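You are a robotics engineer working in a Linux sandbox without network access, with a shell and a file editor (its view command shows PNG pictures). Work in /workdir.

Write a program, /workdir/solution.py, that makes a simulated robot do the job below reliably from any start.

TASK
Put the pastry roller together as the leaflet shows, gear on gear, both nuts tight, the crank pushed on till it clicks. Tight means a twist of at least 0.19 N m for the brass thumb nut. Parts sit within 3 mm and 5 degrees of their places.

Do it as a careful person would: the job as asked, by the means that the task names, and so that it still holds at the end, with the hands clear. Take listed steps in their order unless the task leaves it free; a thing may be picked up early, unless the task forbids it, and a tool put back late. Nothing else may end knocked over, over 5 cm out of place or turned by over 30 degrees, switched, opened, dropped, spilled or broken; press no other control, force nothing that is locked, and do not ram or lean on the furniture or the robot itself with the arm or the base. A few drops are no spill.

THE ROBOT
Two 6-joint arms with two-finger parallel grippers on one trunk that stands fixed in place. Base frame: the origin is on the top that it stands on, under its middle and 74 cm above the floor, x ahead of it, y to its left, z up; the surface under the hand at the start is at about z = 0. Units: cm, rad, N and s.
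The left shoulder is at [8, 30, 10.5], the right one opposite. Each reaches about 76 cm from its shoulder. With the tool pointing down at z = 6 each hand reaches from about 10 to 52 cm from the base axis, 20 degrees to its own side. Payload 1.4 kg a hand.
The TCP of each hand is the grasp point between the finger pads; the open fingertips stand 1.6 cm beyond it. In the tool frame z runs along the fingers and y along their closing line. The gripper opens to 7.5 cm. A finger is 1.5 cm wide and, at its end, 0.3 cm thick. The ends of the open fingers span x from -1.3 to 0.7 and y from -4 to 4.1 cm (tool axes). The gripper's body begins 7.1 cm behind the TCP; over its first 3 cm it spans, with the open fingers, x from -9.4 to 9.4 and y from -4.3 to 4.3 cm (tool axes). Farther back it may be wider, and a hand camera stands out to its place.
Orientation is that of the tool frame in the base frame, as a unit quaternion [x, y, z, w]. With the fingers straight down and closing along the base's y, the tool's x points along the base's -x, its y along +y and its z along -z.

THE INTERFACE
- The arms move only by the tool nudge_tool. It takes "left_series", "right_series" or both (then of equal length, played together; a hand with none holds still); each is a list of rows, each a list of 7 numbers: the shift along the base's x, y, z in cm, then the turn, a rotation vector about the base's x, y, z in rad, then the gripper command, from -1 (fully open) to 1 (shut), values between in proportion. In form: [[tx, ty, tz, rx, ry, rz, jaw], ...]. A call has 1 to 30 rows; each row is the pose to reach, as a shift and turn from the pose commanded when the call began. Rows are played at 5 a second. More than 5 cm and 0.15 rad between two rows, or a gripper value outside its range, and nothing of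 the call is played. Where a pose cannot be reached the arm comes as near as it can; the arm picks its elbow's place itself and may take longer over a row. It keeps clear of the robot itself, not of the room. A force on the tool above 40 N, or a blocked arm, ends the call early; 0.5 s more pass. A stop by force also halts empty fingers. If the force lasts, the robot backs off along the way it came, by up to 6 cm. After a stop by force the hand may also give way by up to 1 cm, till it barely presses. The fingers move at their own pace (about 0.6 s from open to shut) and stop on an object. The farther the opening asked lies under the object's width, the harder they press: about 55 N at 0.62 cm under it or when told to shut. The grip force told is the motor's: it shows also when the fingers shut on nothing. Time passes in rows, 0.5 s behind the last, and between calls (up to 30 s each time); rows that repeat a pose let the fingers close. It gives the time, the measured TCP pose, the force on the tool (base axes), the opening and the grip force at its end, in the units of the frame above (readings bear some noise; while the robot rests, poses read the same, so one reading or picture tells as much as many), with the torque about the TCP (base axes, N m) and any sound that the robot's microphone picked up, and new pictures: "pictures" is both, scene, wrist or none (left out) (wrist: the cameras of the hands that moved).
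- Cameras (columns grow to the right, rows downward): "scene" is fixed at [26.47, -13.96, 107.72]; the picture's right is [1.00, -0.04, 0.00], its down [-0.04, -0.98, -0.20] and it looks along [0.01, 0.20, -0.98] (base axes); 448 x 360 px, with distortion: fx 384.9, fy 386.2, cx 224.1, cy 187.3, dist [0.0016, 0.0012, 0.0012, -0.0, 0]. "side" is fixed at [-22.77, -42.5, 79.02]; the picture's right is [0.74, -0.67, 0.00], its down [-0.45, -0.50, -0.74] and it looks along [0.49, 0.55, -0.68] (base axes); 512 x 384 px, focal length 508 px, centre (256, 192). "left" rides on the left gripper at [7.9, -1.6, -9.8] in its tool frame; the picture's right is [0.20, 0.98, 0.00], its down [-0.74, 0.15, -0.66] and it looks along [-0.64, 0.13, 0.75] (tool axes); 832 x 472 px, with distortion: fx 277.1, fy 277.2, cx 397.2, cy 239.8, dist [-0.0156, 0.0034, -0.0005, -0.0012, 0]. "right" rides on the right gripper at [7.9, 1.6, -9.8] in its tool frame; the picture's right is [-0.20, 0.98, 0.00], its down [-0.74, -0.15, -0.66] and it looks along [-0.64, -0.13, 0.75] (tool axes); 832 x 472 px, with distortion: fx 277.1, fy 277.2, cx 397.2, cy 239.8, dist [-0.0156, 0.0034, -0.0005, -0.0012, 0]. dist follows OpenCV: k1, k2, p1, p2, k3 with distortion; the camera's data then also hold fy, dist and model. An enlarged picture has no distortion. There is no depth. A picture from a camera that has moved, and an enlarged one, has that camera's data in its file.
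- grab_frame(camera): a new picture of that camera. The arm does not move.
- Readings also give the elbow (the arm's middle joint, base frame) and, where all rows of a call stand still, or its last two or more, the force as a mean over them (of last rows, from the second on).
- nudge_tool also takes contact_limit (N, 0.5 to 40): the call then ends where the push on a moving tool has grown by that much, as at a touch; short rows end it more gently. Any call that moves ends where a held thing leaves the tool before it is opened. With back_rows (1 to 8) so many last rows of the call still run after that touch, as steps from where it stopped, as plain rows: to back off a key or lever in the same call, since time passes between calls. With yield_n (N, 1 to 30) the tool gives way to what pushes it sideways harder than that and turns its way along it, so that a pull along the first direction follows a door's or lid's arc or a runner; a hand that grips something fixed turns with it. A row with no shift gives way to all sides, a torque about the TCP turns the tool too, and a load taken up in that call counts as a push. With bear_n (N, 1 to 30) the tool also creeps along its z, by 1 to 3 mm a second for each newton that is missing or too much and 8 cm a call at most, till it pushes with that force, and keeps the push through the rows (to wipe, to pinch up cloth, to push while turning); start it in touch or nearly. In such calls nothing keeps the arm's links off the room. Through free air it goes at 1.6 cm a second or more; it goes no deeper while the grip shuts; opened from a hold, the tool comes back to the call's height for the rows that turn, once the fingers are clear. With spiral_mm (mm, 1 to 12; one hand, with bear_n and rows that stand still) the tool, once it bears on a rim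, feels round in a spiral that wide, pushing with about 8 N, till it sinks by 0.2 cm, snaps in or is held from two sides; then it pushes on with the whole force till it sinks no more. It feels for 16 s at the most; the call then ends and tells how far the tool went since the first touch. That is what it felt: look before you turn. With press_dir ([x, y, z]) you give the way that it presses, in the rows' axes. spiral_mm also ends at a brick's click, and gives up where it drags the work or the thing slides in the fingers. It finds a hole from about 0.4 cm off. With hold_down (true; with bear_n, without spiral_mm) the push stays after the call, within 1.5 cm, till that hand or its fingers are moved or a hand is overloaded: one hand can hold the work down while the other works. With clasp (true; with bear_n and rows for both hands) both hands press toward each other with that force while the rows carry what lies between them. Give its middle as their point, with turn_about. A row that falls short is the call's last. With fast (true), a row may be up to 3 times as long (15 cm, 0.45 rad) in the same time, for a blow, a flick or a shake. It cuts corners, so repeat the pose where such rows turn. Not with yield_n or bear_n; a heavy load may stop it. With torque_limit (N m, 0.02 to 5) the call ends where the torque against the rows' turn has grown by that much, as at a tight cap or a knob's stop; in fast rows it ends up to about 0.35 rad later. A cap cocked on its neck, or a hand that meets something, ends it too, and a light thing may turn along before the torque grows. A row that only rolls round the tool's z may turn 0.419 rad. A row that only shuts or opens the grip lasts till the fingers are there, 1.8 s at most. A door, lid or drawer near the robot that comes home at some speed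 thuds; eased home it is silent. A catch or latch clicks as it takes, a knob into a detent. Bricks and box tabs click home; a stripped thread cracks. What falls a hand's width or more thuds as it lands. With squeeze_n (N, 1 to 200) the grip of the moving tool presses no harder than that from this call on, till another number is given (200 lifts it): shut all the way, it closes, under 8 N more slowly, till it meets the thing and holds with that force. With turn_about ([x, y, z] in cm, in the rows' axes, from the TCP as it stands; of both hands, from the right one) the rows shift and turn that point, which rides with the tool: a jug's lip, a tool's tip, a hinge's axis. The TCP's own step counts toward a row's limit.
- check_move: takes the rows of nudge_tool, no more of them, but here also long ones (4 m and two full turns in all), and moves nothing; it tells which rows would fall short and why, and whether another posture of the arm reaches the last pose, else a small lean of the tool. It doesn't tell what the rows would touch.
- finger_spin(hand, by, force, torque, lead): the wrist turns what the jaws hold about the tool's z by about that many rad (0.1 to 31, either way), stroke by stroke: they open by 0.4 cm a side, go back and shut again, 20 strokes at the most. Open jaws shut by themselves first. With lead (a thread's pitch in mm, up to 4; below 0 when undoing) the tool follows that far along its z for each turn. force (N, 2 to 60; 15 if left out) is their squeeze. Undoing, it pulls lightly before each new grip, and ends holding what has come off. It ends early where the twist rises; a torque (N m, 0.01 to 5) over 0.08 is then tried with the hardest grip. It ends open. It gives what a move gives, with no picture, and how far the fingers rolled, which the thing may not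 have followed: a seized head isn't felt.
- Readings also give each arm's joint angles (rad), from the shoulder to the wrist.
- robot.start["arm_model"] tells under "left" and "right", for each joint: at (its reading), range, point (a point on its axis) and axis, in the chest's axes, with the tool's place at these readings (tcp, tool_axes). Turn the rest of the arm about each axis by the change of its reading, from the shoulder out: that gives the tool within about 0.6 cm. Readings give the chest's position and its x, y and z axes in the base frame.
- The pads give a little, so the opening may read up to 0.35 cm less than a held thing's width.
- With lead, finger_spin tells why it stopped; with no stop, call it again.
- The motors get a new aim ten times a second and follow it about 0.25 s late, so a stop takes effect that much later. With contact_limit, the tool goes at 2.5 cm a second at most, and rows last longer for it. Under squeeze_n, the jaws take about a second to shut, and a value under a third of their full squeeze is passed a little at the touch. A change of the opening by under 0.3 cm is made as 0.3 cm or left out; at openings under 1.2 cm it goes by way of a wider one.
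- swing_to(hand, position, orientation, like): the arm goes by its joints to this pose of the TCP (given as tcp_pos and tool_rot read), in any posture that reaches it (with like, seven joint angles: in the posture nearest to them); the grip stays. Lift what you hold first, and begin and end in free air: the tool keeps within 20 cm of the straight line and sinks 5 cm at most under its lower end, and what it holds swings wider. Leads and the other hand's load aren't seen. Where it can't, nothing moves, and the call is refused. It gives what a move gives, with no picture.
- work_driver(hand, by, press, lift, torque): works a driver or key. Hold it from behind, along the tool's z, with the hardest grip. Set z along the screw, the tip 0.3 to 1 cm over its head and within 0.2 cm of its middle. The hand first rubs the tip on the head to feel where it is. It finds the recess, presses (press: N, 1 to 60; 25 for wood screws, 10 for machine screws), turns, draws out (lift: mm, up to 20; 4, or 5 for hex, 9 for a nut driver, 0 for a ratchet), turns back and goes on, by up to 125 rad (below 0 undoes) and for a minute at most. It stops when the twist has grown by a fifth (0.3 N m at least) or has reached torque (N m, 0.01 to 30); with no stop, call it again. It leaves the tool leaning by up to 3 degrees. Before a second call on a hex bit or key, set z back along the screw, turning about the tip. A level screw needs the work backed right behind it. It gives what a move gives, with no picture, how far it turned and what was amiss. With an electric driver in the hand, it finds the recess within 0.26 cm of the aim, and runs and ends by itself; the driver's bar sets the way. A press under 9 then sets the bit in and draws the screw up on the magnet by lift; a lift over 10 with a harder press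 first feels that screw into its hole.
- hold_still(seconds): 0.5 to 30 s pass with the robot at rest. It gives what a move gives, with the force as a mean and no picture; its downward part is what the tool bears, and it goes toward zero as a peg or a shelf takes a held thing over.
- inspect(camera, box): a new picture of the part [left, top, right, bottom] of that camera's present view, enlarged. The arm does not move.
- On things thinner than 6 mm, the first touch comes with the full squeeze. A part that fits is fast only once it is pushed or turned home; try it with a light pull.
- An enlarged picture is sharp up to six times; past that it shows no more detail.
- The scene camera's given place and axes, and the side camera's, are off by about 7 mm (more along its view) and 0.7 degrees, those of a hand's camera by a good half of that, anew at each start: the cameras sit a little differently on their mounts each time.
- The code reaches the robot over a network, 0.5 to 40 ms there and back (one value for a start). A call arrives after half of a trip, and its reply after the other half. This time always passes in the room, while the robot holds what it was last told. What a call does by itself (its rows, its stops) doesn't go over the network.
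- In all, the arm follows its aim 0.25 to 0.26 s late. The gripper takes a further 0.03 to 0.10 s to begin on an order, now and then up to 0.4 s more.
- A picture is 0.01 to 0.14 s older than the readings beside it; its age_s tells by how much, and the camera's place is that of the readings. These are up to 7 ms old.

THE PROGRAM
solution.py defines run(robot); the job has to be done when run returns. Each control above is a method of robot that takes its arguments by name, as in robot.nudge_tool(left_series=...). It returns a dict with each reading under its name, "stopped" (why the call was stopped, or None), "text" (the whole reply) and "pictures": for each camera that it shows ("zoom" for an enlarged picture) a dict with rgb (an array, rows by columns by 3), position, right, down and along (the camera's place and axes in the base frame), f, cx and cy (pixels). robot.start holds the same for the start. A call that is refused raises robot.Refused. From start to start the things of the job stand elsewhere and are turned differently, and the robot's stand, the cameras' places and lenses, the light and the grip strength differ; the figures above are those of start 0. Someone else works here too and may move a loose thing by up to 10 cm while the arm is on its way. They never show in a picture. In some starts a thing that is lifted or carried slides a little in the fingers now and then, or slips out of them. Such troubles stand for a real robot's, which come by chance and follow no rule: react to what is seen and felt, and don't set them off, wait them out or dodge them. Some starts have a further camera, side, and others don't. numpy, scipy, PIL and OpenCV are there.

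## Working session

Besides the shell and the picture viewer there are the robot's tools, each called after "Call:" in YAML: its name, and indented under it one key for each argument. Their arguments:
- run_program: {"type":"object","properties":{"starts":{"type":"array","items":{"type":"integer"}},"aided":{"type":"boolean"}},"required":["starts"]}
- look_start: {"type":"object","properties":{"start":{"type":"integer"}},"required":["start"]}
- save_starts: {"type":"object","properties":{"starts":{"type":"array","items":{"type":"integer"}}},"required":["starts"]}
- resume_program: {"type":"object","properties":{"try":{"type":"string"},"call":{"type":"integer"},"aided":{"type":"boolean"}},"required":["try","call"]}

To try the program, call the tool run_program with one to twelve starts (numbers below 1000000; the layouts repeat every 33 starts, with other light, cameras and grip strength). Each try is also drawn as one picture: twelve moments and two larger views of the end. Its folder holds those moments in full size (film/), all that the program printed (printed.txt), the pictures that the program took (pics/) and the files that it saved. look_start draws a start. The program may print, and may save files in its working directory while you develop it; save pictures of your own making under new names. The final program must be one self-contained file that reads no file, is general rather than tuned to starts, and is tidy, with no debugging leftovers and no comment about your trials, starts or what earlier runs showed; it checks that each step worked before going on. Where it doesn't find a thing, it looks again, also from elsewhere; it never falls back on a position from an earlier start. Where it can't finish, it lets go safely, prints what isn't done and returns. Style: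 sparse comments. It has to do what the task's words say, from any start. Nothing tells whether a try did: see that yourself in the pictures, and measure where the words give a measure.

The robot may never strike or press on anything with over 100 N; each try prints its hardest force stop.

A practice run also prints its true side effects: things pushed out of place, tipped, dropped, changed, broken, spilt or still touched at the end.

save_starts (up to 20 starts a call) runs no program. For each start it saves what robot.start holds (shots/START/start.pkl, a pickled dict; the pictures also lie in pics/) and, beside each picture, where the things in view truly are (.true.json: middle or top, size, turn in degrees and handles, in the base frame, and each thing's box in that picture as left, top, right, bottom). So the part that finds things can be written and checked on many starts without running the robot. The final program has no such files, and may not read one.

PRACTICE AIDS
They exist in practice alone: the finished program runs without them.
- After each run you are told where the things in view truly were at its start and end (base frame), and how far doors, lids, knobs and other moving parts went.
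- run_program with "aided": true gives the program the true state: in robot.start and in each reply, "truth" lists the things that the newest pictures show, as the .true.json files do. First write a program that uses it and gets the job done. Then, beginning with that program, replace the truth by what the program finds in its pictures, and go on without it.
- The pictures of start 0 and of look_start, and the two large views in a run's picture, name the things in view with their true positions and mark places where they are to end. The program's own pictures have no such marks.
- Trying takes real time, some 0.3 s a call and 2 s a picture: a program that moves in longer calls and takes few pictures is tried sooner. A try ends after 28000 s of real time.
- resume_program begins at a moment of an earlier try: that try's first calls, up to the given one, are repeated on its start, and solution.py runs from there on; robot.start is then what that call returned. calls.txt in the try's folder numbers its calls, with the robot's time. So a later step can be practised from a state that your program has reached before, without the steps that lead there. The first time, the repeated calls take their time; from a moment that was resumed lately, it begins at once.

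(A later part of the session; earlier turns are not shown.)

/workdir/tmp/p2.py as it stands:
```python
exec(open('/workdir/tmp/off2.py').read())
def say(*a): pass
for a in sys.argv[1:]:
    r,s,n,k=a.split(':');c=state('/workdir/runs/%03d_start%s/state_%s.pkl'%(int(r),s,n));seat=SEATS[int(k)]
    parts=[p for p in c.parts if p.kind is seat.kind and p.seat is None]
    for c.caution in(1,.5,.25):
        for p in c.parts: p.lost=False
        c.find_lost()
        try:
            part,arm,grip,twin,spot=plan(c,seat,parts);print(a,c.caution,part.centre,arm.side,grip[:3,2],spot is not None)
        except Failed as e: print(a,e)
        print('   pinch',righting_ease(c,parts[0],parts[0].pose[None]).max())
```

```bash
cd /workdir; export OMP_NUM_THREADS=1; python tmp/p2.py 33:110:401:8 33:123:409:10 33:123:513:12; (timeout 500 python tmp/t9.py 0,5,6,11,18,24 1 > tmp/o0.txt 2>&1 & timeout 500 python tmp/t9.py 2,7,12,22,29,31 1 > tmp/o1.txt 2>&1; wait); cat tmp/o0.txt tmp/o1.txt
```

```text
33:110:401:8 no hand can bring the pressure block to its place
   pinch 11.799976218115694
33:110:401:8 no hand can bring the pressure block to its place
   pinch 11.799976218115694
33:110:401:8 0.25 [27.78  28.322  1.126] left [-0. -0. -1.] True
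   pinch 11.799976218115694
33:123:409:10 1 [41.643 43.556  0.98 ] left [-0.    -0.342 -0.94 ] False
   pinch 11.787415499178795
33:123:409:10 0.5 [41.643 43.556  0.98 ] left [-0.    -0.342 -0.94 ] False
   pinch 11.787415499178795
33:123:409:10 0.25 [41.643 43.556  0.98 ] left [-0.    -0.342 -0.94 ] False
   pinch 11.787415499178795
33:123:513:12 1 [38.12  30.7    1.201] left [ 0.21  -0.121 -0.97 ] False
   pinch 11.799997915694155
33:123:513:12 0.5 [38.12  30.7    1.201] left [ 0.21  -0.121 -0.97 ] False
   pinch 11.799997915694155
33:123:513:12 0.25 [38.12  30.7    1.201] left [ 0.21  -0.121 -0.97 ] False
   pinch 11.799997915694155
0 [29. 10.] 67 25 gap 1.6 r l l rl l ll l l ll l l l160 l155 rl  0 9
5 [ 27. -21.] -35 0 gap 3.0 r r r r r r r r r r lr r168 r168 rr  0 4
6 [34. 19.] 54 9 gap 1.9 l l l l l l l l l l l l160 l167 rl  0 3
11 [18.  4.] 16 18 gap 1.6 r lr lr r l ll r lr lr l l l152 l152 rl  0 10
18 [ 34. -19.] 126 4 gap 2.1 r r lr r r r r r r r lr r180 r176 rl  0 6
24 [30. 12.] 74 22 gap 1.5 r !lr l rl l ll ll l ll l l l159 l163 rl  0 15
2 [29. 11.] 46 0 gap 3.0 r lr l r l ll l l ll l l l176 l176 rl  0 8
7 [ 28. -19.] 119 5 gap 1.4 r r r r r r r r r r lr r140 r135 rl  0 5
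12 [ 32. -22.] 130 7 gap 1.6 r r r rr r r r r lr r lr r136 lr132 rl  0 9
22 [27.  9.] 53 7 gap 2.0 r l l r l ll l l ll l l l147 l151 rl  0 6
29 [ 25. -18.] -53 3 gap 1.6 r r r r r r r r r r lr r180 r180 rr  0 5
31 [27. 10.] 58 6 gap 2.3 r lr l rl l ll l l ll l l l160 l156 rl  0 9
```

Call:
run_program:
  starts: [138,134,143,156,150,132,133,137,139,146,152,159]
  aided: false

```text
start 138: the program did not end by itself; ended at 198 s after 60 calls; force stops 0; side effects: none; picture: runs/035_start138/film.png
truly, at the start (base frame, cm): dough roller frame middle [35.9, 18.8, 7.8], turned 19.0 degrees; brass bearing middle [24.0, 53.4, 1.3], turned -90.0 degrees; brass bearing middle [30.8, 53.4, 1.3], turned -90.0 degrees; spacer block middle [24.0, 47.0, 2.3], turned -90.0 degrees; spacer block middle [30.8, 47.0, 2.3], turned -90.0 degrees; pressure block middle [24.0, 40.6, 1.1], turned -90.0 degrees; pressure block middle [30.8, 40.6, 1.1], turned -90.0 degrees; long-axle roller middle [30.9, -11.9, 2.3], turned -176.0 degrees; short-axle roller middle [23.8, -11.2, 2.3], turned -175.0 degrees; feed table middle [42.4, -3.3, 4.2], turned -104.0 degrees; cheek cap middle [41.5, 53.6, 1.0], turned -90.0 degrees; cheek cap middle [41.5, 47.8, 1.0], turned -90.0 degrees; crank middle [41.1, -18.6, 1.5], turned 4.0 degrees; brass thumb nut middle [38.0, 41.0, 1.2], turned -90.0 degrees; brass thumb nut middle [44.5, 41.0, 1.2], turned -90.0 degrees; cream tray middle [32.9, -11.7, 0.6], turned -86.0 degrees
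truly, at the end (base frame, cm): dough roller frame middle [35.9, 18.8, 7.8], turned 19.0 degrees; brass bearing middle [24.0, 53.4, 1.3], turned -90.0 degrees; brass bearing middle [30.8, 53.4, 1.3], turned -90.0 degrees; spacer block middle [24.0, 47.0, 2.3], turned -90.0 degrees; spacer block middle [30.8, 47.0, 2.3], turned -90.0 degrees; pressure block middle [24.0, 40.6, 1.1], turned -90.0 degrees; pressure block middle [30.8, 40.6, 1.1], turned -90.0 degrees; long-axle roller middle [30.9, -11.9, 2.3], turned -176.0 degrees; short-axle roller middle [23.8, -11.2, 2.3], turned -175.0 degrees; feed table middle [42.4, -3.3, 4.2], turned -104.0 degrees; cheek cap middle [41.5, 53.6, 1.0], turned -90.0 degrees; cheek cap middle [41.5, 47.8, 1.0], turned -90.0 degrees; crank middle [41.1, -18.6, 1.5], turned 4.0 degrees; brass thumb nut middle [38.0, 41.0, 1.2], turned -90.0 degrees; brass thumb nut middle [44.5, 41.0, 1.2], turned -90.0 degrees; yellow t-shirt middle [21.2, -40.0, 2.2], its own corners (two of the hem, then the upper outer ends) [[16.1, -42.3, 0.3], [21.6, -39.4, 0.2], [24.4, -46.2, 0.1], [16.8, -28.5, 0.2]], the middle of its top edge [25.7, -36.5, 0.2], 22% lying open

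start 134: the program ran to its end; ended at 1564 s after 681 calls; force stops 0; side effects: none; picture: runs/035_start134/film.png
truly, at the start (base frame, cm): dough roller frame middle [28.1, 9.4, 7.8], turned 47.0 degrees; brass bearing middle [23.8, 42.5, 1.3], turned -90.0 degrees; brass bearing middle [30.6, 42.5, 1.3], turned -90.0 degrees; spacer block middle [23.8, 36.1, 2.3], turned -90.0 degrees; spacer block middle [30.6, 36.1, 2.3], turned -90.0 degrees; pressure block middle [23.8, 29.7, 1.1], turned -90.0 degrees; pressure block middle [30.6, 29.7, 1.1], turned -90.0 degrees; long-axle roller middle [31.6, -21.9, 2.3], turned -179.0 degrees; short-axle roller middle [24.6, -21.0, 2.3], turned -177.0 degrees; feed table middle [42.7, -16.8, 4.2], turned -59.0 degrees; cheek cap middle [41.3, 42.7, 1.0], turned -90.0 degrees; cheek cap middle [41.3, 36.9, 1.0], turned -90.0 degrees; crank middle [41.7, -29.0, 1.5], turned 3.0 degrees; brass thumb nut middle [37.8, 30.1, 1.2], turned -90.0 degrees; brass thumb nut middle [44.3, 30.1, 1.2], turned -90.0 degrees; grey tray middle [34.3, 36.1, 0.6], turned -90.0 degrees
truly, at the end (base frame, cm): dough roller frame middle [28.1, 9.4, 7.8], turned 47.0 degrees; brass bearing middle [20.9, 4.5, 7.1], turned -132.0 degrees; brass bearing middle [32.4, 17.0, 7.1], turned -133.0 degrees; spacer block middle [32.3, 17.0, 9.9], turned 47.0 degrees; spacer block middle [20.8, 4.5, 9.9], turned -133.0 degrees; pressure block middle [32.4, 17.0, 12.5], turned -133.0 degrees; pressure block middle [20.8, 4.5, 12.5], turned -133.0 degrees; long-axle roller middle [27.1, 11.1, 7.4], turned -43.0 degrees; short-axle roller middle [26.3, 10.4, 11.2], turned -43.0 degrees; feed table middle [31.0, 6.7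, 5.3], turned 47.0 degrees; cheek cap middle [32.4, 17.0, 13.8], turned -133.0 degrees; cheek cap middle [20.9, 4.5, 13.8], turned -133.0 degrees; crank middle [36.1, 21.3, 5.2], turned 138.0 degrees; brass thumb nut middle [19.0, 6.2, 15.1], turned -168.0 degrees; brass thumb nut middle [30.5, 18.7, 15.1], turned 128.0 degrees; yellow t-shirt middle [21.2, -50.0, 2.2], its own corners (two of the hem, then the upper outer ends) [[16.1, -52.3, 0.3], [21.6, -49.4, 0.2], [24.4, -56.2, 0.1], [16.8, -38.5, 0.2]], the middle of its top edge [25.7, -46.5, 0.2], 22% lying open
Mishap: the nut slipped from the fingers.
Mishap: the nut did not get tight.
Mishap: the nut did not get tight.
The pastry roller is put together.

start 143: the program ran to its end; ended at 1649 s after 672 calls; force stops 0; side effects: none; picture: runs/035_start143/film.png
truly, at the start (base frame, cm): dough roller frame middle [34.9, 9.3, 7.8], turned -59.0 degrees; brass bearing middle [23.3, 43.1, 1.3], turned -91.0 degrees; brass bearing middle [30.1, 42.9, 1.3], turned -91.0 degrees; spacer block middle [23.1, 36.7, 2.3], turned -91.0 degrees; spacer block middle [29.9, 36.5, 2.3], turned -91.0 degrees; pressure block middle [23.0, 30.3, 1.1], turned -91.0 degrees; pressure block middle [29.8, 30.1, 1.1], turned -91.0 degrees; long-axle roller middle [29.4, -20.6, 2.3], turned -177.0 degrees; short-axle roller middle [22.4, -20.0, 2.3], turned -174.0 degrees; feed table middle [42.1, -14.3, 4.2], turned 101.0 degrees; cheek cap middle [40.8, 42.8, 1.0], turned -91.0 degrees; cheek cap middle [40.7, 37.0, 1.0], turned -91.0 degrees; crank middle [39.7, -27.3, 1.5], turned 5.0 degrees; brass thumb nut middle [37.0, 30.3, 1.2], turned -91.0 degrees; brass thumb nut middle [43.5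, 30.2, 1.2], turned -91.0 degrees; grey tray middle [33.6, 36.4, 0.6], turned -91.0 degrees
truly, at the end (base frame, cm): dough roller frame middle [24.9, 7.4, 7.8], turned 29.0 degrees; brass bearing middle [16.4, 5.0, 7.1], turned -151.0 degrees; brass bearing middle [31.3, 13.3, 7.1], turned -151.0 degrees; spacer block middle [31.3, 13.2, 9.9], turned 29.0 degrees; spacer block middle [16.4, 5.0, 9.9], turned -151.0 degrees; pressure block middle [31.3, 13.2, 12.5], turned -151.0 degrees; pressure block middle [16.5, 5.0, 12.5], turned -150.0 degrees; long-axle roller middle [24.3, 9.5, 7.4], turned -61.0 degrees; short-axle roller middle [23.5, 8.8, 11.2], turned -61.0 degrees; feed table middle [26.8, 3.9, 5.3], turned 29.0 degrees; cheek cap middle [31.3, 13.3, 13.8], turned -151.0 degrees; cheek cap middle [16.4, 4.9, 13.8], turned -151.0 degrees; crank middle [36.3, 16.0, 5.2], turned -61.0 degrees; brass thumb nut middle [15.2, 7.2, 15.1], turned -92.0 degrees; brass thumb nut middle [30.1, 15.4, 15.1], turned 162.0 degrees; yellow t-shirt middle [21.2, -50.0, 2.2], its own corners (two of the hem, then the upper outer ends) [[16.1, -52.3, 0.3], [21.6, -49.4, 0.2], [24.4, -56.2, 0.1], [16.8, -38.5, 0.2]], the middle of its top edge [25.7, -46.5, 0.2], 22% lying open
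The pastry roller is put together.

start 156: the program ran to its end; ended at 1629 s after 617 calls; force stops 0; side effects: none; picture: runs/035_start156/film.png
truly, at the start (base frame, cm): dough roller frame middle [29.4, 9.9, 7.8], turned 179.0 degrees; brass bearing middle [24.0, 43.4, 1.3], turned -90.0 degrees; brass bearing middle [30.8, 43.4, 1.3], turned -90.0 degrees; spacer block middle [24.0, 37.0, 2.3], turned -90.0 degrees; spacer block middle [30.8, 37.0, 2.3], turned -90.0 degrees; pressure block middle [24.0, 30.6, 1.1], turned -90.0 degrees; pressure block middle [30.8, 30.6, 1.1], turned -90.0 degrees; long-axle roller middle [30.9, -19.0, 2.3], turned 173.0 degrees; short-axle roller middle [24.0, -17.1, 2.3], turned 175.0 degrees; feed table middle [44.2, -16.1, 4.2], turned 89.0 degrees; cheek cap middle [41.5, 43.6, 1.0], turned -90.0 degrees; cheek cap middle [41.5, 37.8, 1.0], turned -90.0 degrees; crank middle [39.8, -27.4, 1.5], turned -6.0 degrees; brass thumb nut middle [38.0, 31.0, 1.2], turned -90.0 degrees; brass thumb nut middle [44.5, 31.0, 1.2], turned -90.0 degrees; grey tray middle [34.5, 37.0, 0.6], turned -90.0 degrees
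truly, at the end (base frame, cm): dough roller frame middle [27.2, 10.2, 7.8], turned 57.0 degrees; brass bearing middle [30.2, 18.5, 7.1], turned -123.0 degrees; brass bearing middle [20.9, 4.2, 7.1], turned -123.0 degrees; spacer block middle [30.2, 18.5, 9.9], turned -123.0 degrees; spacer block middle [20.8, 4.1, 9.9], turned -123.0 degrees; pressure block middle [30.1, 18.4, 12.5], turned -123.0 degrees; pressure block middle [20.8, 4.1, 12.5], turned -123.0 degrees; long-axle roller middle [25.9, 11.8, 7.4], turned -33.0 degrees; short-axle roller middle [25.2, 10.7, 11.2], turned -33.0 degrees; feed table middle [30.5, 8.0, 5.3], turned 57.0 degrees; cheek cap middle [20.9, 4.2, 13.8], turned -123.0 degrees; cheek cap middle [30.1, 18.4, 13.8], turned -123.0 degrees; crank middle [33.2, 23.2, 5.2], turned 147.0 degrees; brass thumb nut middle [18.8, 5.6, 15.1], turned 91.0 degrees; brass thumb nut middle [28.0, 19.8, 15.1], turned -145.0 degrees; yellow t-shirt middle [21.2, -50.0, 2.2], its own corners (two of the hem, then the upper outer ends) [[16.1, -52.3, 0.3], [21.6, -49.4, 0.2], [24.4, -56.2, 0.1], [16.8, -38.5, 0.2]], the middle of its top edge [25.7, -46.5, 0.2], 22% lying open
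The pastry roller is put together.

start 150: the program ran to its end; ended at 1419 s after 559 calls; force stops 0; side effects: none; picture: runs/035_start150/film.png
truly, at the start (base frame, cm): dough roller frame middle [36.2, -20.1, 7.8], turned 141.0 degrees; brass bearing middle [23.4, 12.0, 1.3], turned -91.0 degrees; brass bearing middle [30.2, 11.9, 1.3], turned -91.0 degrees; spacer block middle [23.3, 5.6, 2.3], turned -91.0 degrees; spacer block middle [30.1, 5.5, 2.3], turned -91.0 degrees; pressure block middle [23.2, -0.8, 1.1], turned -91.0 degrees; pressure block middle [30.0, -0.9, 1.1], turned -91.0 degrees; long-axle roller middle [29.8, -50.4, 2.3], turned -170.0 degrees; short-axle roller middle [22.7, -50.4, 2.3], turned -171.0 degrees; feed table middle [39.2, -43.2, 4.2], turned -80.0 degrees; cheek cap middle [40.9, 11.9, 1.0], turned -91.0 degrees; cheek cap middle [40.8, 6.1, 1.0], turned -91.0 degrees; crank middle [40.6, -56.1, 1.5], turned 10.0 degrees; brass thumb nut middle [37.2, -0.6, 1.2], turned -91.0 degrees; brass thumb nut middle [43.7, -0.7, 1.2], turned -91.0 degrees; roller leaflet middle [60.0, -20.0, 13.3], turned -90.0 degrees
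truly, at the end (base frame, cm): dough roller frame middle [34.3, -21.4, 7.8], turned 128.0 degrees; brass bearing middle [38.0, -29.4, 7.1], turned -52.0 degrees; brass bearing middle [27.5, -16.0, 7.1], turned -52.0 degrees; spacer block middle [38.0, -29.4, 9.9], turned -52.0 degrees; spacer block middle [27.5, -16.0, 9.9], turned -52.0 degrees; pressure block middle [27.5, -16.0, 12.5], turned -52.0 degrees; pressure block middle [38.0, -29.4, 12.5], turned -52.0 degrees; long-axle roller middle [32.4, -22.3, 7.4], turned 38.0 degrees; short-axle roller middle [33.1, -23.1, 11.2], turned -142.0 degrees; feed table middle [37.5, -19.0, 5.3], turned -52.0 degrees; cheek cap middle [27.6, -16.0, 13.8], turned -52.0 degrees; cheek cap middle [38.0, -29.5, 13.8], turned -52.0 degrees; crank middle [24.0, -11.5, 5.2], turned -141.0 degrees; brass thumb nut middle [25.5, -17.5, 15.1], turned -81.0 degrees; brass thumb nut middle [36.0, -30.9, 15.1], turned 148.0 degrees; cream tray middle [31.7, -50.0, 0.6], turned -80.0 degrees
The pastry roller is put together.

start 132: the program ran to its end; ended at 1798 s after 689 calls; force stops 0; side effects: none; picture: runs/035_start132/film.png
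truly, at the start (base frame, cm): dough roller frame middle [37.4, 11.5, 7.8], turned -179.0 degrees; brass bearing middle [24.0, 43.4, 1.3], turned -90.0 degrees; brass bearing middle [30.8, 43.4, 1.3], turned -90.0 degrees; spacer block middle [24.0, 37.0, 2.3], turned -90.0 degrees; spacer block middle [30.8, 37.0, 2.3], turned -90.0 degrees; pressure block middle [24.0, 30.6, 1.1], turned -90.0 degrees; pressure block middle [30.8, 30.6, 1.1], turned -90.0 degrees; long-axle roller middle [30.3, -18.1, 2.3], turned 172.0 degrees; short-axle roller middle [23.5, -15.9, 2.3], turned 171.0 degrees; feed table middle [41.5, -14.1, 4.2], turned -98.0 degrees; cheek cap middle [41.5, 43.6, 1.0], turned -90.0 degrees; cheek cap middle [41.5, 37.8, 1.0], turned -90.0 degrees; crank middle [38.8, -26.9, 1.5], turned -8.0 degrees; brass thumb nut middle [38.0, 31.0, 1.2], turned -90.0 degrees; brass thumb nut middle [44.5, 31.0, 1.2], turned -90.0 degrees; grey tray middle [34.5, 37.0, 0.6], turned -90.0 degrees
truly, at the end (base frame, cm): dough roller frame middle [31.4, 11.3, 7.8], turned 65.0 degrees; brass bearing middle [25.9, 4.5, 7.1], turned -115.0 degrees; brass bearing middle [33.2, 19.9, 7.1], turned -115.0 degrees; spacer block middle [33.2, 19.9, 9.9], turned 64.0 degrees; spacer block middle [25.9, 4.4, 9.9], turned -115.0 degrees; pressure block middle [33.1, 19.8, 12.5], turned -115.0 degrees; pressure block middle [25.9, 4.5, 12.5], turned -115.0 degrees; long-axle roller middle [29.8, 12.7, 7.4], turned -25.0 degrees; short-axle roller middle [29.3, 11.6, 11.2], turned -25.0 degrees; feed table middle [35.0, 9.7, 5.3], turned -115.0 degrees; cheek cap middle [33.1, 19.9, 13.8], turned -116.0 degrees; cheek cap middle [26.0, 4.5, 13.8], turned -116.0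 degrees; crank middle [35.6, 25.0, 5.2], turned 156.0 degrees; brass thumb nut middle [23.7, 5.6, 15.1], turned 91.0 degrees; brass thumb nut middle [30.9, 21.0, 15.1], turned 153.0 degrees; yellow t-shirt middle [21.2, -50.0, 2.2], its own corners (two of the hem, then the upper outer ends) [[16.1, -52.3, 0.3], [21.6, -49.4, 0.2], [24.4, -56.2, 0.1], [16.8, -38.5, 0.2]], the middle of its top edge [25.7, -46.5, 0.2], 22% lying open
The pastry roller is put together.

start 133: the program ran to its end; ended at 1538 s after 600 calls; force stops 0; side effects: none; picture: runs/035_start133/film.png
truly, at the start (base frame, cm): dough roller frame middle [36.3, 10.4, 7.8], turned -46.0 degrees; brass bearing middle [23.3, 44.5, 1.3], turned -91.0 degrees; brass bearing middle [30.1, 44.3, 1.3], turned -91.0 degrees; spacer block middle [23.2, 38.1, 2.3], turned -91.0 degrees; spacer block middle [30.0, 37.9, 2.3], turned -91.0 degrees; pressure block middle [23.0, 31.7, 1.1], turned -91.0 degrees; pressure block middle [29.8, 31.5, 1.1], turned -91.0 degrees; long-axle roller middle [31.6, -21.5, 2.3], turned 179.0 degrees; short-axle roller middle [24.6, -20.4, 2.3], turned -179.0 degrees; feed table middle [42.0, -18.2, 4.2], turned -48.0 degrees; cheek cap middle [40.8, 44.2, 1.0], turned -91.0 degrees; cheek cap middle [40.7, 38.5, 1.0], turned -91.0 degrees; crank middle [41.4, -28.9, 1.5], turned 1.0 degrees; brass thumb nut middle [37.0, 31.7, 1.2], turned -91.0 degrees; brass thumb nut middle [43.5, 31.6, 1.2], turned -91.0 degrees; grey tray middle [33.7, 37.8, 0.6], turned -91.0 degrees
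truly, at the end (base frame, cm): dough roller frame middle [20.3, 4.2, 7.8], turned 17.0 degrees; brass bearing middle [27.7, 8.6, 7.1], turned -163.0 degrees; brass bearing middle [11.5, 3.5, 7.1], turned -163.0 degrees; spacer block middle [27.7, 8.5, 9.9], turned 17.0 degrees; spacer block middle [11.5, 3.5, 9.9], turned -163.0 degrees; pressure block middle [27.7, 8.6, 12.5], turned -163.0 degrees; pressure block middle [11.6, 3.5, 12.5], turned -163.0 degrees; long-axle roller middle [20.2, 6.2, 7.4], turned -73.0 degrees; short-axle roller middle [19.1, 5.9, 11.2], turned 107.0 degrees; feed table middle [21.4, 0.3, 5.3], turned -163.0 degrees; cheek cap middle [27.8, 8.5, 13.8], turned -163.0 degrees; cheek cap middle [11.5, 3.5, 13.8], turned -163.0 degrees; crank middle [33.1, 10.3, 5.2], turned 108.0 degrees; brass thumb nut middle [27.0, 11.0, 15.1], turned 129.0 degrees; brass thumb nut middle [10.8, 5.9, 15.1], turned 137.0 degrees; yellow t-shirt middle [21.2, -50.0, 2.2], its own corners (two of the hem, then the upper outer ends) [[16.1, -52.3, 0.3], [21.6, -49.4, 0.2], [24.4, -56.2, 0.1], [16.8, -38.5, 0.2]], the middle of its top edge [25.7, -46.5, 0.2], 22% lying open
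The pastry roller is put together.

start 137: the program ran to its end; ended at 1720 s after 624 calls; force stops 0; side effects: none; picture: runs/035_start137/film.png
truly, at the start (base frame, cm): dough roller frame middle [27.8, -20.5, 7.8], turned -38.0 degrees; brass bearing middle [23.8, 14.4, 1.3], turned -92.0 degrees; brass bearing middle [30.6, 14.1, 1.3], turned -92.0 degrees; spacer block middle [23.5, 8.0, 2.3], turned -92.0 degrees; spacer block middle [30.3, 7.7, 2.3], turned -92.0 degrees; pressure block middle [23.2, 1.6, 1.1], turned -92.0 degrees; pressure block middle [30.0, 1.4, 1.1], turned -92.0 degrees; long-axle roller middle [31.4, -52.0, 2.3], turned -176.0 degrees; short-axle roller middle [24.3, -51.3, 2.3], turned -177.0 degrees; feed table middle [41.5, -45.9, 4.2], turned -86.0 degrees; cheek cap middle [41.3, 13.9, 1.0], turned -92.0 degrees; cheek cap middle [41.0, 8.1, 1.0], turned -92.0 degrees; crank middle [41.6, -58.9, 1.5], turned 4.0 degrees; brass thumb nut middle [37.2, 1.4, 1.2], turned -92.0 degrees; brass thumb nut middle [43.7, 1.2, 1.2], turned -92.0 degrees; roller leaflet middle [60.2, -19.4, 13.3], turned -90.0 degrees
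truly, at the end (base frame, cm): dough roller frame middle [26.7, -23.9, 7.8], turned -56.0 degrees; brass bearing middle [23.6, -15.7, 7.1], turned -56.0 degrees; brass bearing middle [33.1, -29.8, 7.1], turned 124.0 degrees; spacer block middle [23.6, -15.6, 9.9], turned -56.0 degrees; spacer block middle [33.1, -29.8, 9.9], turned -56.0 degrees; pressure block middle [23.6, -15.6, 12.5], turned -56.0 degrees; pressure block middle [33.1, -29.8, 12.5], turned -56.0 degrees; long-axle roller middle [28.6, -23.2, 7.4], turned -146.0 degrees; short-axle roller middle [28.0, -22.3, 11.2], turned 34.0 degrees; feed table middle [23.9, -26.8, 5.3], turned -56.0 degrees; cheek cap middle [33.1, -29.8, 13.8], turned -56.0 degrees; cheek cap middle [23.6, -15.7, 13.8], turned -56.0 degrees; crank middle [36.4, -34.4, 5.2], turned 34.0 degrees; brass thumb nut middle [25.7, -14.3, 15.1], turned -178.0 degrees; brass thumb nut middle [35.1, -28.5, 15.1], turned -158.0 degrees; cream tray middle [33.4, -51.9, 0.6], turned -86.0 degrees
Mishap: the bearing is not where it was.
Mishap: the bearing stuck on its way in.
The pastry roller is put together.

start 139: the program ran to its end; ended at 1408 s after 583 calls; force stops 0; side effects: none; picture: runs/035_start139/film.png
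truly, at the start (base frame, cm): dough roller frame middle [30.1, -17.3, 7.8], turned 153.0 degrees; brass bearing middle [23.5, 13.5, 1.3], turned -92.0 degrees; brass bearing middle [30.3, 13.3, 1.3], turned -92.0 degrees; spacer block middle [23.3, 7.1, 2.3], turned -92.0 degrees; spacer block middle [30.1, 6.9, 2.3], turned -92.0 degrees; pressure block middle [23.1, 0.7, 1.1], turned -92.0 degrees; pressure block middle [29.9, 0.5, 1.1], turned -92.0 degrees; long-axle roller middle [29.0, -48.7, 2.3], turned 175.0 degrees; short-axle roller middle [22.2, -46.9, 2.3], turned 174.0 degrees; feed table middle [40.0, -44.2, 4.2], turned -95.0 degrees; cheek cap middle [41.0, 13.2, 1.0], turned -92.0 degrees; cheek cap middle [40.8, 7.4, 1.0], turned -92.0 degrees; crank middle [38.0, -57.1, 1.5], turned -5.0 degrees; brass thumb nut middle [37.1, 0.7, 1.2], turned -92.0 degrees; brass thumb nut middle [43.6, 0.5, 1.2], turned -92.0 degrees; roller leaflet middle [60.1, -23.9, 13.3], turned -90.0 degrees
truly, at the end (base frame, cm): dough roller frame middle [34.4, -17.6, 7.8], turned 126.0 degrees; brass bearing middle [37.7, -25.8, 7.1], turned 126.0 degrees; brass bearing middle [27.8, -11.9, 7.1], turned -54.0 degrees; spacer block middle [27.8, -11.9, 9.9], turned -54.0 degrees; spacer block middle [37.8, -25.7, 9.9], turned -54.0 degrees; pressure block middle [27.8, -11.9, 12.5], turned -54.0 degrees; pressure block middle [37.7, -25.8, 12.5], turned -54.0 degrees; long-axle roller middle [32.4, -18.3, 7.4], turned 36.0 degrees; short-axle roller middle [33.2, -19.3, 11.2], turned 36.0 degrees; feed table middle [37.6, -15.3, 5.3], turned -54.0 degrees; cheek cap middle [27.8, -11.9, 13.8], turned -54.0 degrees; cheek cap middle [37.7, -25.8, 13.8], turned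 -55.0 degrees; crank middle [24.5, -7.3, 5.2], turned -143.0 degrees; brass thumb nut middle [35.7, -27.2, 15.1], turned -126.0 degrees; brass thumb nut middle [25.8, -13.3, 15.1], turned -104.0 degrees; cream tray middle [30.9, -48.9, 0.6], turned -95.0 degrees
The pastry roller is put together.

start 146: the program ran to its end; ended at 1436 s after 624 calls; force stops 0; side effects: none; picture: runs/035_start146/film.png
truly, at the start (base frame, cm): dough roller frame middle [36.2, 9.4, 7.8], turned -73.0 degrees; brass bearing middle [23.6, 43.0, 1.3], turned -92.0 degrees; brass bearing middle [30.4, 42.8, 1.3], turned -92.0 degrees; spacer block middle [23.4, 36.6, 2.3], turned -92.0 degrees; spacer block middle [30.2, 36.4, 2.3], turned -92.0 degrees; pressure block middle [23.2, 30.2, 1.1], turned -92.0 degrees; pressure block middle [30.0, 30.0, 1.1], turned -92.0 degrees; long-axle roller middle [30.9, -20.0, 2.3], turned 177.0 degrees; short-axle roller middle [24.0, -18.6, 2.3], turned 179.0 degrees; feed table middle [46.9, -15.6, 4.0], turned -4.0 degrees; cheek cap middle [41.1, 42.7, 1.0], turned -92.0 degrees; cheek cap middle [40.9, 36.9, 1.0], turned -92.0 degrees; crank middle [40.4, -27.9, 1.5], turned -2.0 degrees; brass thumb nut middle [37.2, 30.2, 1.2], turned -92.0 degrees; brass thumb nut middle [43.7, 30.0, 1.2], turned -92.0 degrees; grey tray middle [33.9, 36.3, 0.6], turned -92.0 degrees
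truly, at the end (base frame, cm): dough roller frame middle [25.5, 10.1, 7.8], turned 38.0 degrees; brass bearing middle [17.5, 6.4, 7.1], turned -142.0 degrees; brass bearing middle [31.0, 16.9, 7.1], turned -142.0 degrees; spacer block middle [30.9, 16.9, 9.9], turned 38.0 degrees; spacer block middle [17.5, 6.4, 9.9], turned -142.0 degrees; pressure block middle [30.9, 16.9, 12.5], turned -142.0 degrees; pressure block middle [17.5, 6.4, 12.5], turned -142.0 degrees; long-axle roller middle [24.7, 12.0, 7.4], turned -52.0 degrees; short-axle roller middle [23.8, 11.3, 11.2], turned -52.0 degrees; feed table middle [27.9, 6.9, 5.3], turned 38.0 degrees; cheek cap middle [30.9, 16.9, 13.8], turned -142.0 degrees; cheek cap middle [17.5, 6.4, 13.8], turned -142.0 degrees; crank middle [35.4, 20.4, 5.2], turned 128.0 degrees; brass thumb nut middle [29.4, 18.9, 15.1], turned 142.0 degrees; brass thumb nut middle [16.0, 8.4, 15.1], turned -159.0 degrees; yellow t-shirt middle [21.2, -50.0, 2.2], its own corners (two of the hem, then the upper outer ends) [[16.1, -52.3, 0.3], [21.6, -49.4, 0.2], [24.4, -56.2, 0.1], [16.8, -38.5, 0.2]], the middle of its top edge [25.7, -46.5, 0.2], 22% lying open
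The pastry roller is put together.

start 152: the program ran to its end; ended at 1512 s after 599 calls; force stops 0; side effects: none; picture: runs/035_start152/film.png
truly, at the start (base frame, cm): dough roller frame middle [29.3, -19.1, 7.8], turned -10.0 degrees; brass bearing middle [23.3, 12.4, 1.3], turned -90.0 degrees; brass bearing middle [30.1, 12.4, 1.3], turned -90.0 degrees; spacer block middle [23.2, 6.0, 2.3], turned -90.0 degrees; spacer block middle [30.0, 6.0, 2.3], turned -90.0 degrees; pressure block middle [23.2, -0.4, 1.1], turned -90.0 degrees; pressure block middle [30.0, -0.4, 1.1], turned -90.0 degrees; long-axle roller middle [30.1, -48.3, 2.3], turned 170.0 degrees; short-axle roller middle [23.3, -46.1, 2.3], turned 173.0 degrees; feed table middle [44.8, -49.3, 4.0], turned -14.0 degrees; cheek cap middle [40.8, 12.5, 1.0], turned -90.0 degrees; cheek cap middle [40.7, 6.7, 1.0], turned -90.0 degrees; crank middle [38.6, -57.1, 1.5], turned -8.0 degrees; brass thumb nut middle [37.2, -0.1, 1.2], turned -90.0 degrees; brass thumb nut middle [43.7, -0.1, 1.2], turned -90.0 degrees; yellow t-shirt middle [21.2, -80.0, 2.2], its own corners (two of the hem, then the upper outer ends) [[16.1, -82.3, 0.3], [21.6, -79.4, 0.2], [24.4, -86.2, 0.1], [16.8, -68.5, 0.2]], the middle of its top edge [25.7, -76.5, 0.2], 22% lying open
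truly, at the end (base frame, cm): dough roller frame middle [23.4, -16.6, 7.8], turned -27.0 degrees; brass bearing middle [31.9, -18.7, 7.1], turned -27.0 degrees; brass bearing middle [16.7, -10.9, 7.1], turned -27.0 degrees; spacer block middle [16.7, -10.9, 9.9], turned -27.0 degrees; spacer block middle [31.9, -18.7, 9.9], turned -27.0 degrees; pressure block middle [16.7, -10.9, 12.5], turned -27.0 degrees; pressure block middle [31.9, -18.6, 12.5], turned -28.0 degrees; long-axle roller middle [24.8, -15.1, 7.4], turned -117.0 degrees; short-axle roller middle [23.8, -14.5, 11.2], turned 63.0 degrees; feed table middle [21.6, -20.1, 5.3], turned -27.0 degrees; cheek cap middle [31.9, -18.6, 13.8], turned 153.0 degrees; cheek cap middle [16.7, -10.9, 13.8], turned -27.0 degrees; crank middle [37.1, -20.9, 5.2], turned 63.0 degrees; brass thumb nut middle [33.1, -16.4, 15.1], turned 161.0 degrees; brass thumb nut middle [17.9, -8.7, 15.1], turned -122.0 degrees; cream tray middle [31.9, -48.6, 0.6], turned -98.0 degrees
Mishap: the fingers did not close on the pressure block.
The pastry roller is put together.

start 159: the program ran to its end; ended at 1301 s after 525 calls; force stops 0; side effects: none; picture: runs/035_start159/film.png
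truly, at the start (base frame, cm): dough roller frame middle [27.9, -19.5, 7.8], turned -40.0 degrees; brass bearing middle [22.3, 12.2, 1.3], turned -88.0 degrees; brass bearing middle [29.0, 12.4, 1.3], turned -88.0 degrees; spacer block middle [22.5, 5.8, 2.3], turned -88.0 degrees; spacer block middle [29.3, 6.0, 2.3], turned -88.0 degrees; pressure block middle [22.7, -0.6, 1.1], turned -88.0 degrees; pressure block middle [29.5, -0.4, 1.1], turned -88.0 degrees; long-axle roller middle [29.2, -49.9, 2.3], turned 176.0 degrees; short-axle roller middle [22.3, -48.5, 2.3], turned 179.0 degrees; feed table middle [44.6, -48.4, 4.0], turned -176.0 degrees; cheek cap middle [39.7, 13.0, 1.0], turned -88.0 degrees; cheek cap middle [39.9, 7.2, 1.0], turned -88.0 degrees; crank middle [38.7, -57.8, 1.5], turned -2.0 degrees; brass thumb nut middle [36.7, 0.3, 1.2], turned -88.0 degrees; brass thumb nut middle [43.2, 0.5, 1.2], turned -88.0 degrees; cream tray middle [31.2, -50.0, 0.6], turned -92.0 degrees
truly, at the end (base frame, cm): dough roller frame middle [27.9, -19.5, 7.8], turned -40.0 degrees; brass bearing middle [22.7, -12.4, 7.1], turned -40.0 degrees; brass bearing middle [35.6, -23.5, 7.1], turned -41.0 degrees; spacer block middle [22.6, -12.4, 9.9], turned -40.0 degrees; spacer block middle [35.6, -23.5, 9.9], turned -41.0 degrees; pressure block middle [35.6, -23.4, 12.5], turned -40.0 degrees; pressure block middle [22.7, -12.4, 12.5], turned -40.0 degrees; long-axle roller middle [29.6, -18.3, 7.4], turned -131.0 degrees; short-axle roller middle [28.8, -17.6, 11.2], turned 49.0 degrees; feed table middle [25.2, -22.5, 5.3], turned 140.0 degrees; cheek cap middle [35.6, -23.5, 13.8], turned -40.0 degrees; cheek cap middle [22.6, -12.4, 13.8], turned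 -40.0 degrees; crank middle [40.0, -27.0, 5.2], turned 50.0 degrees; brass thumb nut middle [24.3, -10.6, 15.1], turned 176.0 degrees; brass thumb nut middle [37.2, -21.6, 15.1], turned -176.0 degrees; cream tray middle [31.1, -50.0, 0.6], turned -92.0 degrees
Mishap: the short roller slipped from the fingers.
The pastry roller is put together.
```

```bash
cd /workdir; ls -la runs/035_start138 runs/035_start138/shots | head -60; cat runs/035_start138/printed.txt | tail; grep -v learn runs/035_start138/log.txt | cut -c1-260; tail -5 runs/035_start138/calls.txt | cut -c1-300
```

```text
runs/035_start138:
total 1640
drwxr-xr-x   5 agent agent    4096 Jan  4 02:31 .
drwxr-xr-x 120 agent agent    4096 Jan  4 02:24 ..
-rw-r--r--   1 agent agent    1239 Jan  1  1970 calls.txt
drwxr-xr-x   2 agent agent    4096 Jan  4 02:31 film
-rw-r--r--   1 agent agent 1537478 Jan  1  1970 film.png
-rw-r--r--   1 agent agent    1380 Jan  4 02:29 log.txt
drwxr-xr-x   2 agent agent    4096 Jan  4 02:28 pics
-rw-r--r--   1 agent agent       0 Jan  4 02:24 printed.txt
drwxr-xr-x   2 agent agent    4096 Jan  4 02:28 shots
-rw-r--r--   1 agent agent  110269 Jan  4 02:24 solution.py

runs/035_start138/shots:
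total 11620
drwxr-xr-x 2 agent agent   4096 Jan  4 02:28 .
drwxr-xr-x 5 agent agent   4096 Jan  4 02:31 ..
-rw-r--r-- 1 agent agent 596892 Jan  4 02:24 0006.pkl
-rw-r--r-- 1 agent agent 602812 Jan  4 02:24 0008.pkl
-rw-r--r-- 1 agent agent 627980 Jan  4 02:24 0010.pkl
-rw-r--r-- 1 agent agent 633782 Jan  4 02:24 0013.pkl
-rw-r--r-- 1 agent agent 633061 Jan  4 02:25 0016.pkl
-rw-r--r-- 1 agent agent 585107 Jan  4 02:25 0018.pkl
-rw-r--r-- 1 agent agent 622579 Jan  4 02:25 0020.pkl
-rw-r--r-- 1 agent agent 620855 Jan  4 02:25 0022.pkl
-rw-r--r-- 1 agent agent 592158 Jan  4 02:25 0026.pkl
-rw-r--r-- 1 agent agent 608328 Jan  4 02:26 0030.pkl
-rw-r--r-- 1 agent agent 590719 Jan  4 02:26 0033.pkl
-rw-r--r-- 1 agent agent 600735 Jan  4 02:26 0035.pkl
-rw-r--r-- 1 agent agent 570180 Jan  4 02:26 0039.pkl
-rw-r--r-- 1 agent agent 560366 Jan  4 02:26 0042.pkl
-rw-r--r-- 1 agent agent 566893 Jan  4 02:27 0045.pkl
-rw-r--r-- 1 agent agent 521566 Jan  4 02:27 0048.pkl
-rw-r--r-- 1 agent agent 573844 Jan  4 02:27 0050.pkl
-rw-r--r-- 1 agent agent 565598 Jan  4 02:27 0053.pkl
-rw-r--r-- 1 agent agent 585016 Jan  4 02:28 0058.pkl
-rw-r--r-- 1 agent agent 591238 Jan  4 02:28 0060.pkl
[55 180s 223] trays [(array([34.51, 47.2 ]), np.float64(1.17)), (array([ 33.09, -14.54]), np.float64(0.97)), (array([ 32.58, -11.58]), np.float64(0.93)), (array([ 28.36, -11.37]), np.float64(0.88)), (array([ 39.55, -10.69]), np.float64(0.82)), (array([24.06, 4
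[60 198s 238] tray (array([34.51, 47.2 ,  0.27]), np.float64(1.17))
[60 198s 244] found pressure block [(array([30.85, 40.62,  0.98]), array([-0.,  0.,  1.]), 1.41)]
[60 198s 250] found pressure block [(array([23.99, 40.6 ,  0.94]), array([-0., -0.,  1.]), 1.3)]
[60 198s 260] found cap [(array([41.52, 47.84,  0.74]), array([-0.,  0.,  1.]), 1.59)]
[60 198s 270] found cap [(array([41.51, 53.68,  0.7 ]), array([0., 0., 1.]), 1.51)]
[60 198s 283] found spacer [(array([30.85, 47.04,  2.12]), array([-0., -0.,  1.]), 1.41)]
[60 198s 293] found spacer [(array([23.97, 46.98,  2.24]), array([-0.,  0.,  1.]), 1.32)]
[60 198s 301] found bearing [(array([23.95, 53.42,  1.13]), array([-0.,  0.,  1.]), 1.15)]
[60 198s 309] found bearing [(array([30.78, 53.44,  1.14]), array([-0., -0.,  1.]), 1.12)]
[60 198s 315] found nut [(array([38.  , 41.03,  1.08]), array([0., 0., 1.]), 1.58)]
[60 198s 320] found nut [(array([44.52, 41.16,  1.31]), array([0., 0., 1.]), 1.56)]
56 191.5 s nudge_tool
57 192.4 s nudge_tool
58 192.4 s inspect
59 197.5 s nudge_tool
60 197.5 s inspect
```

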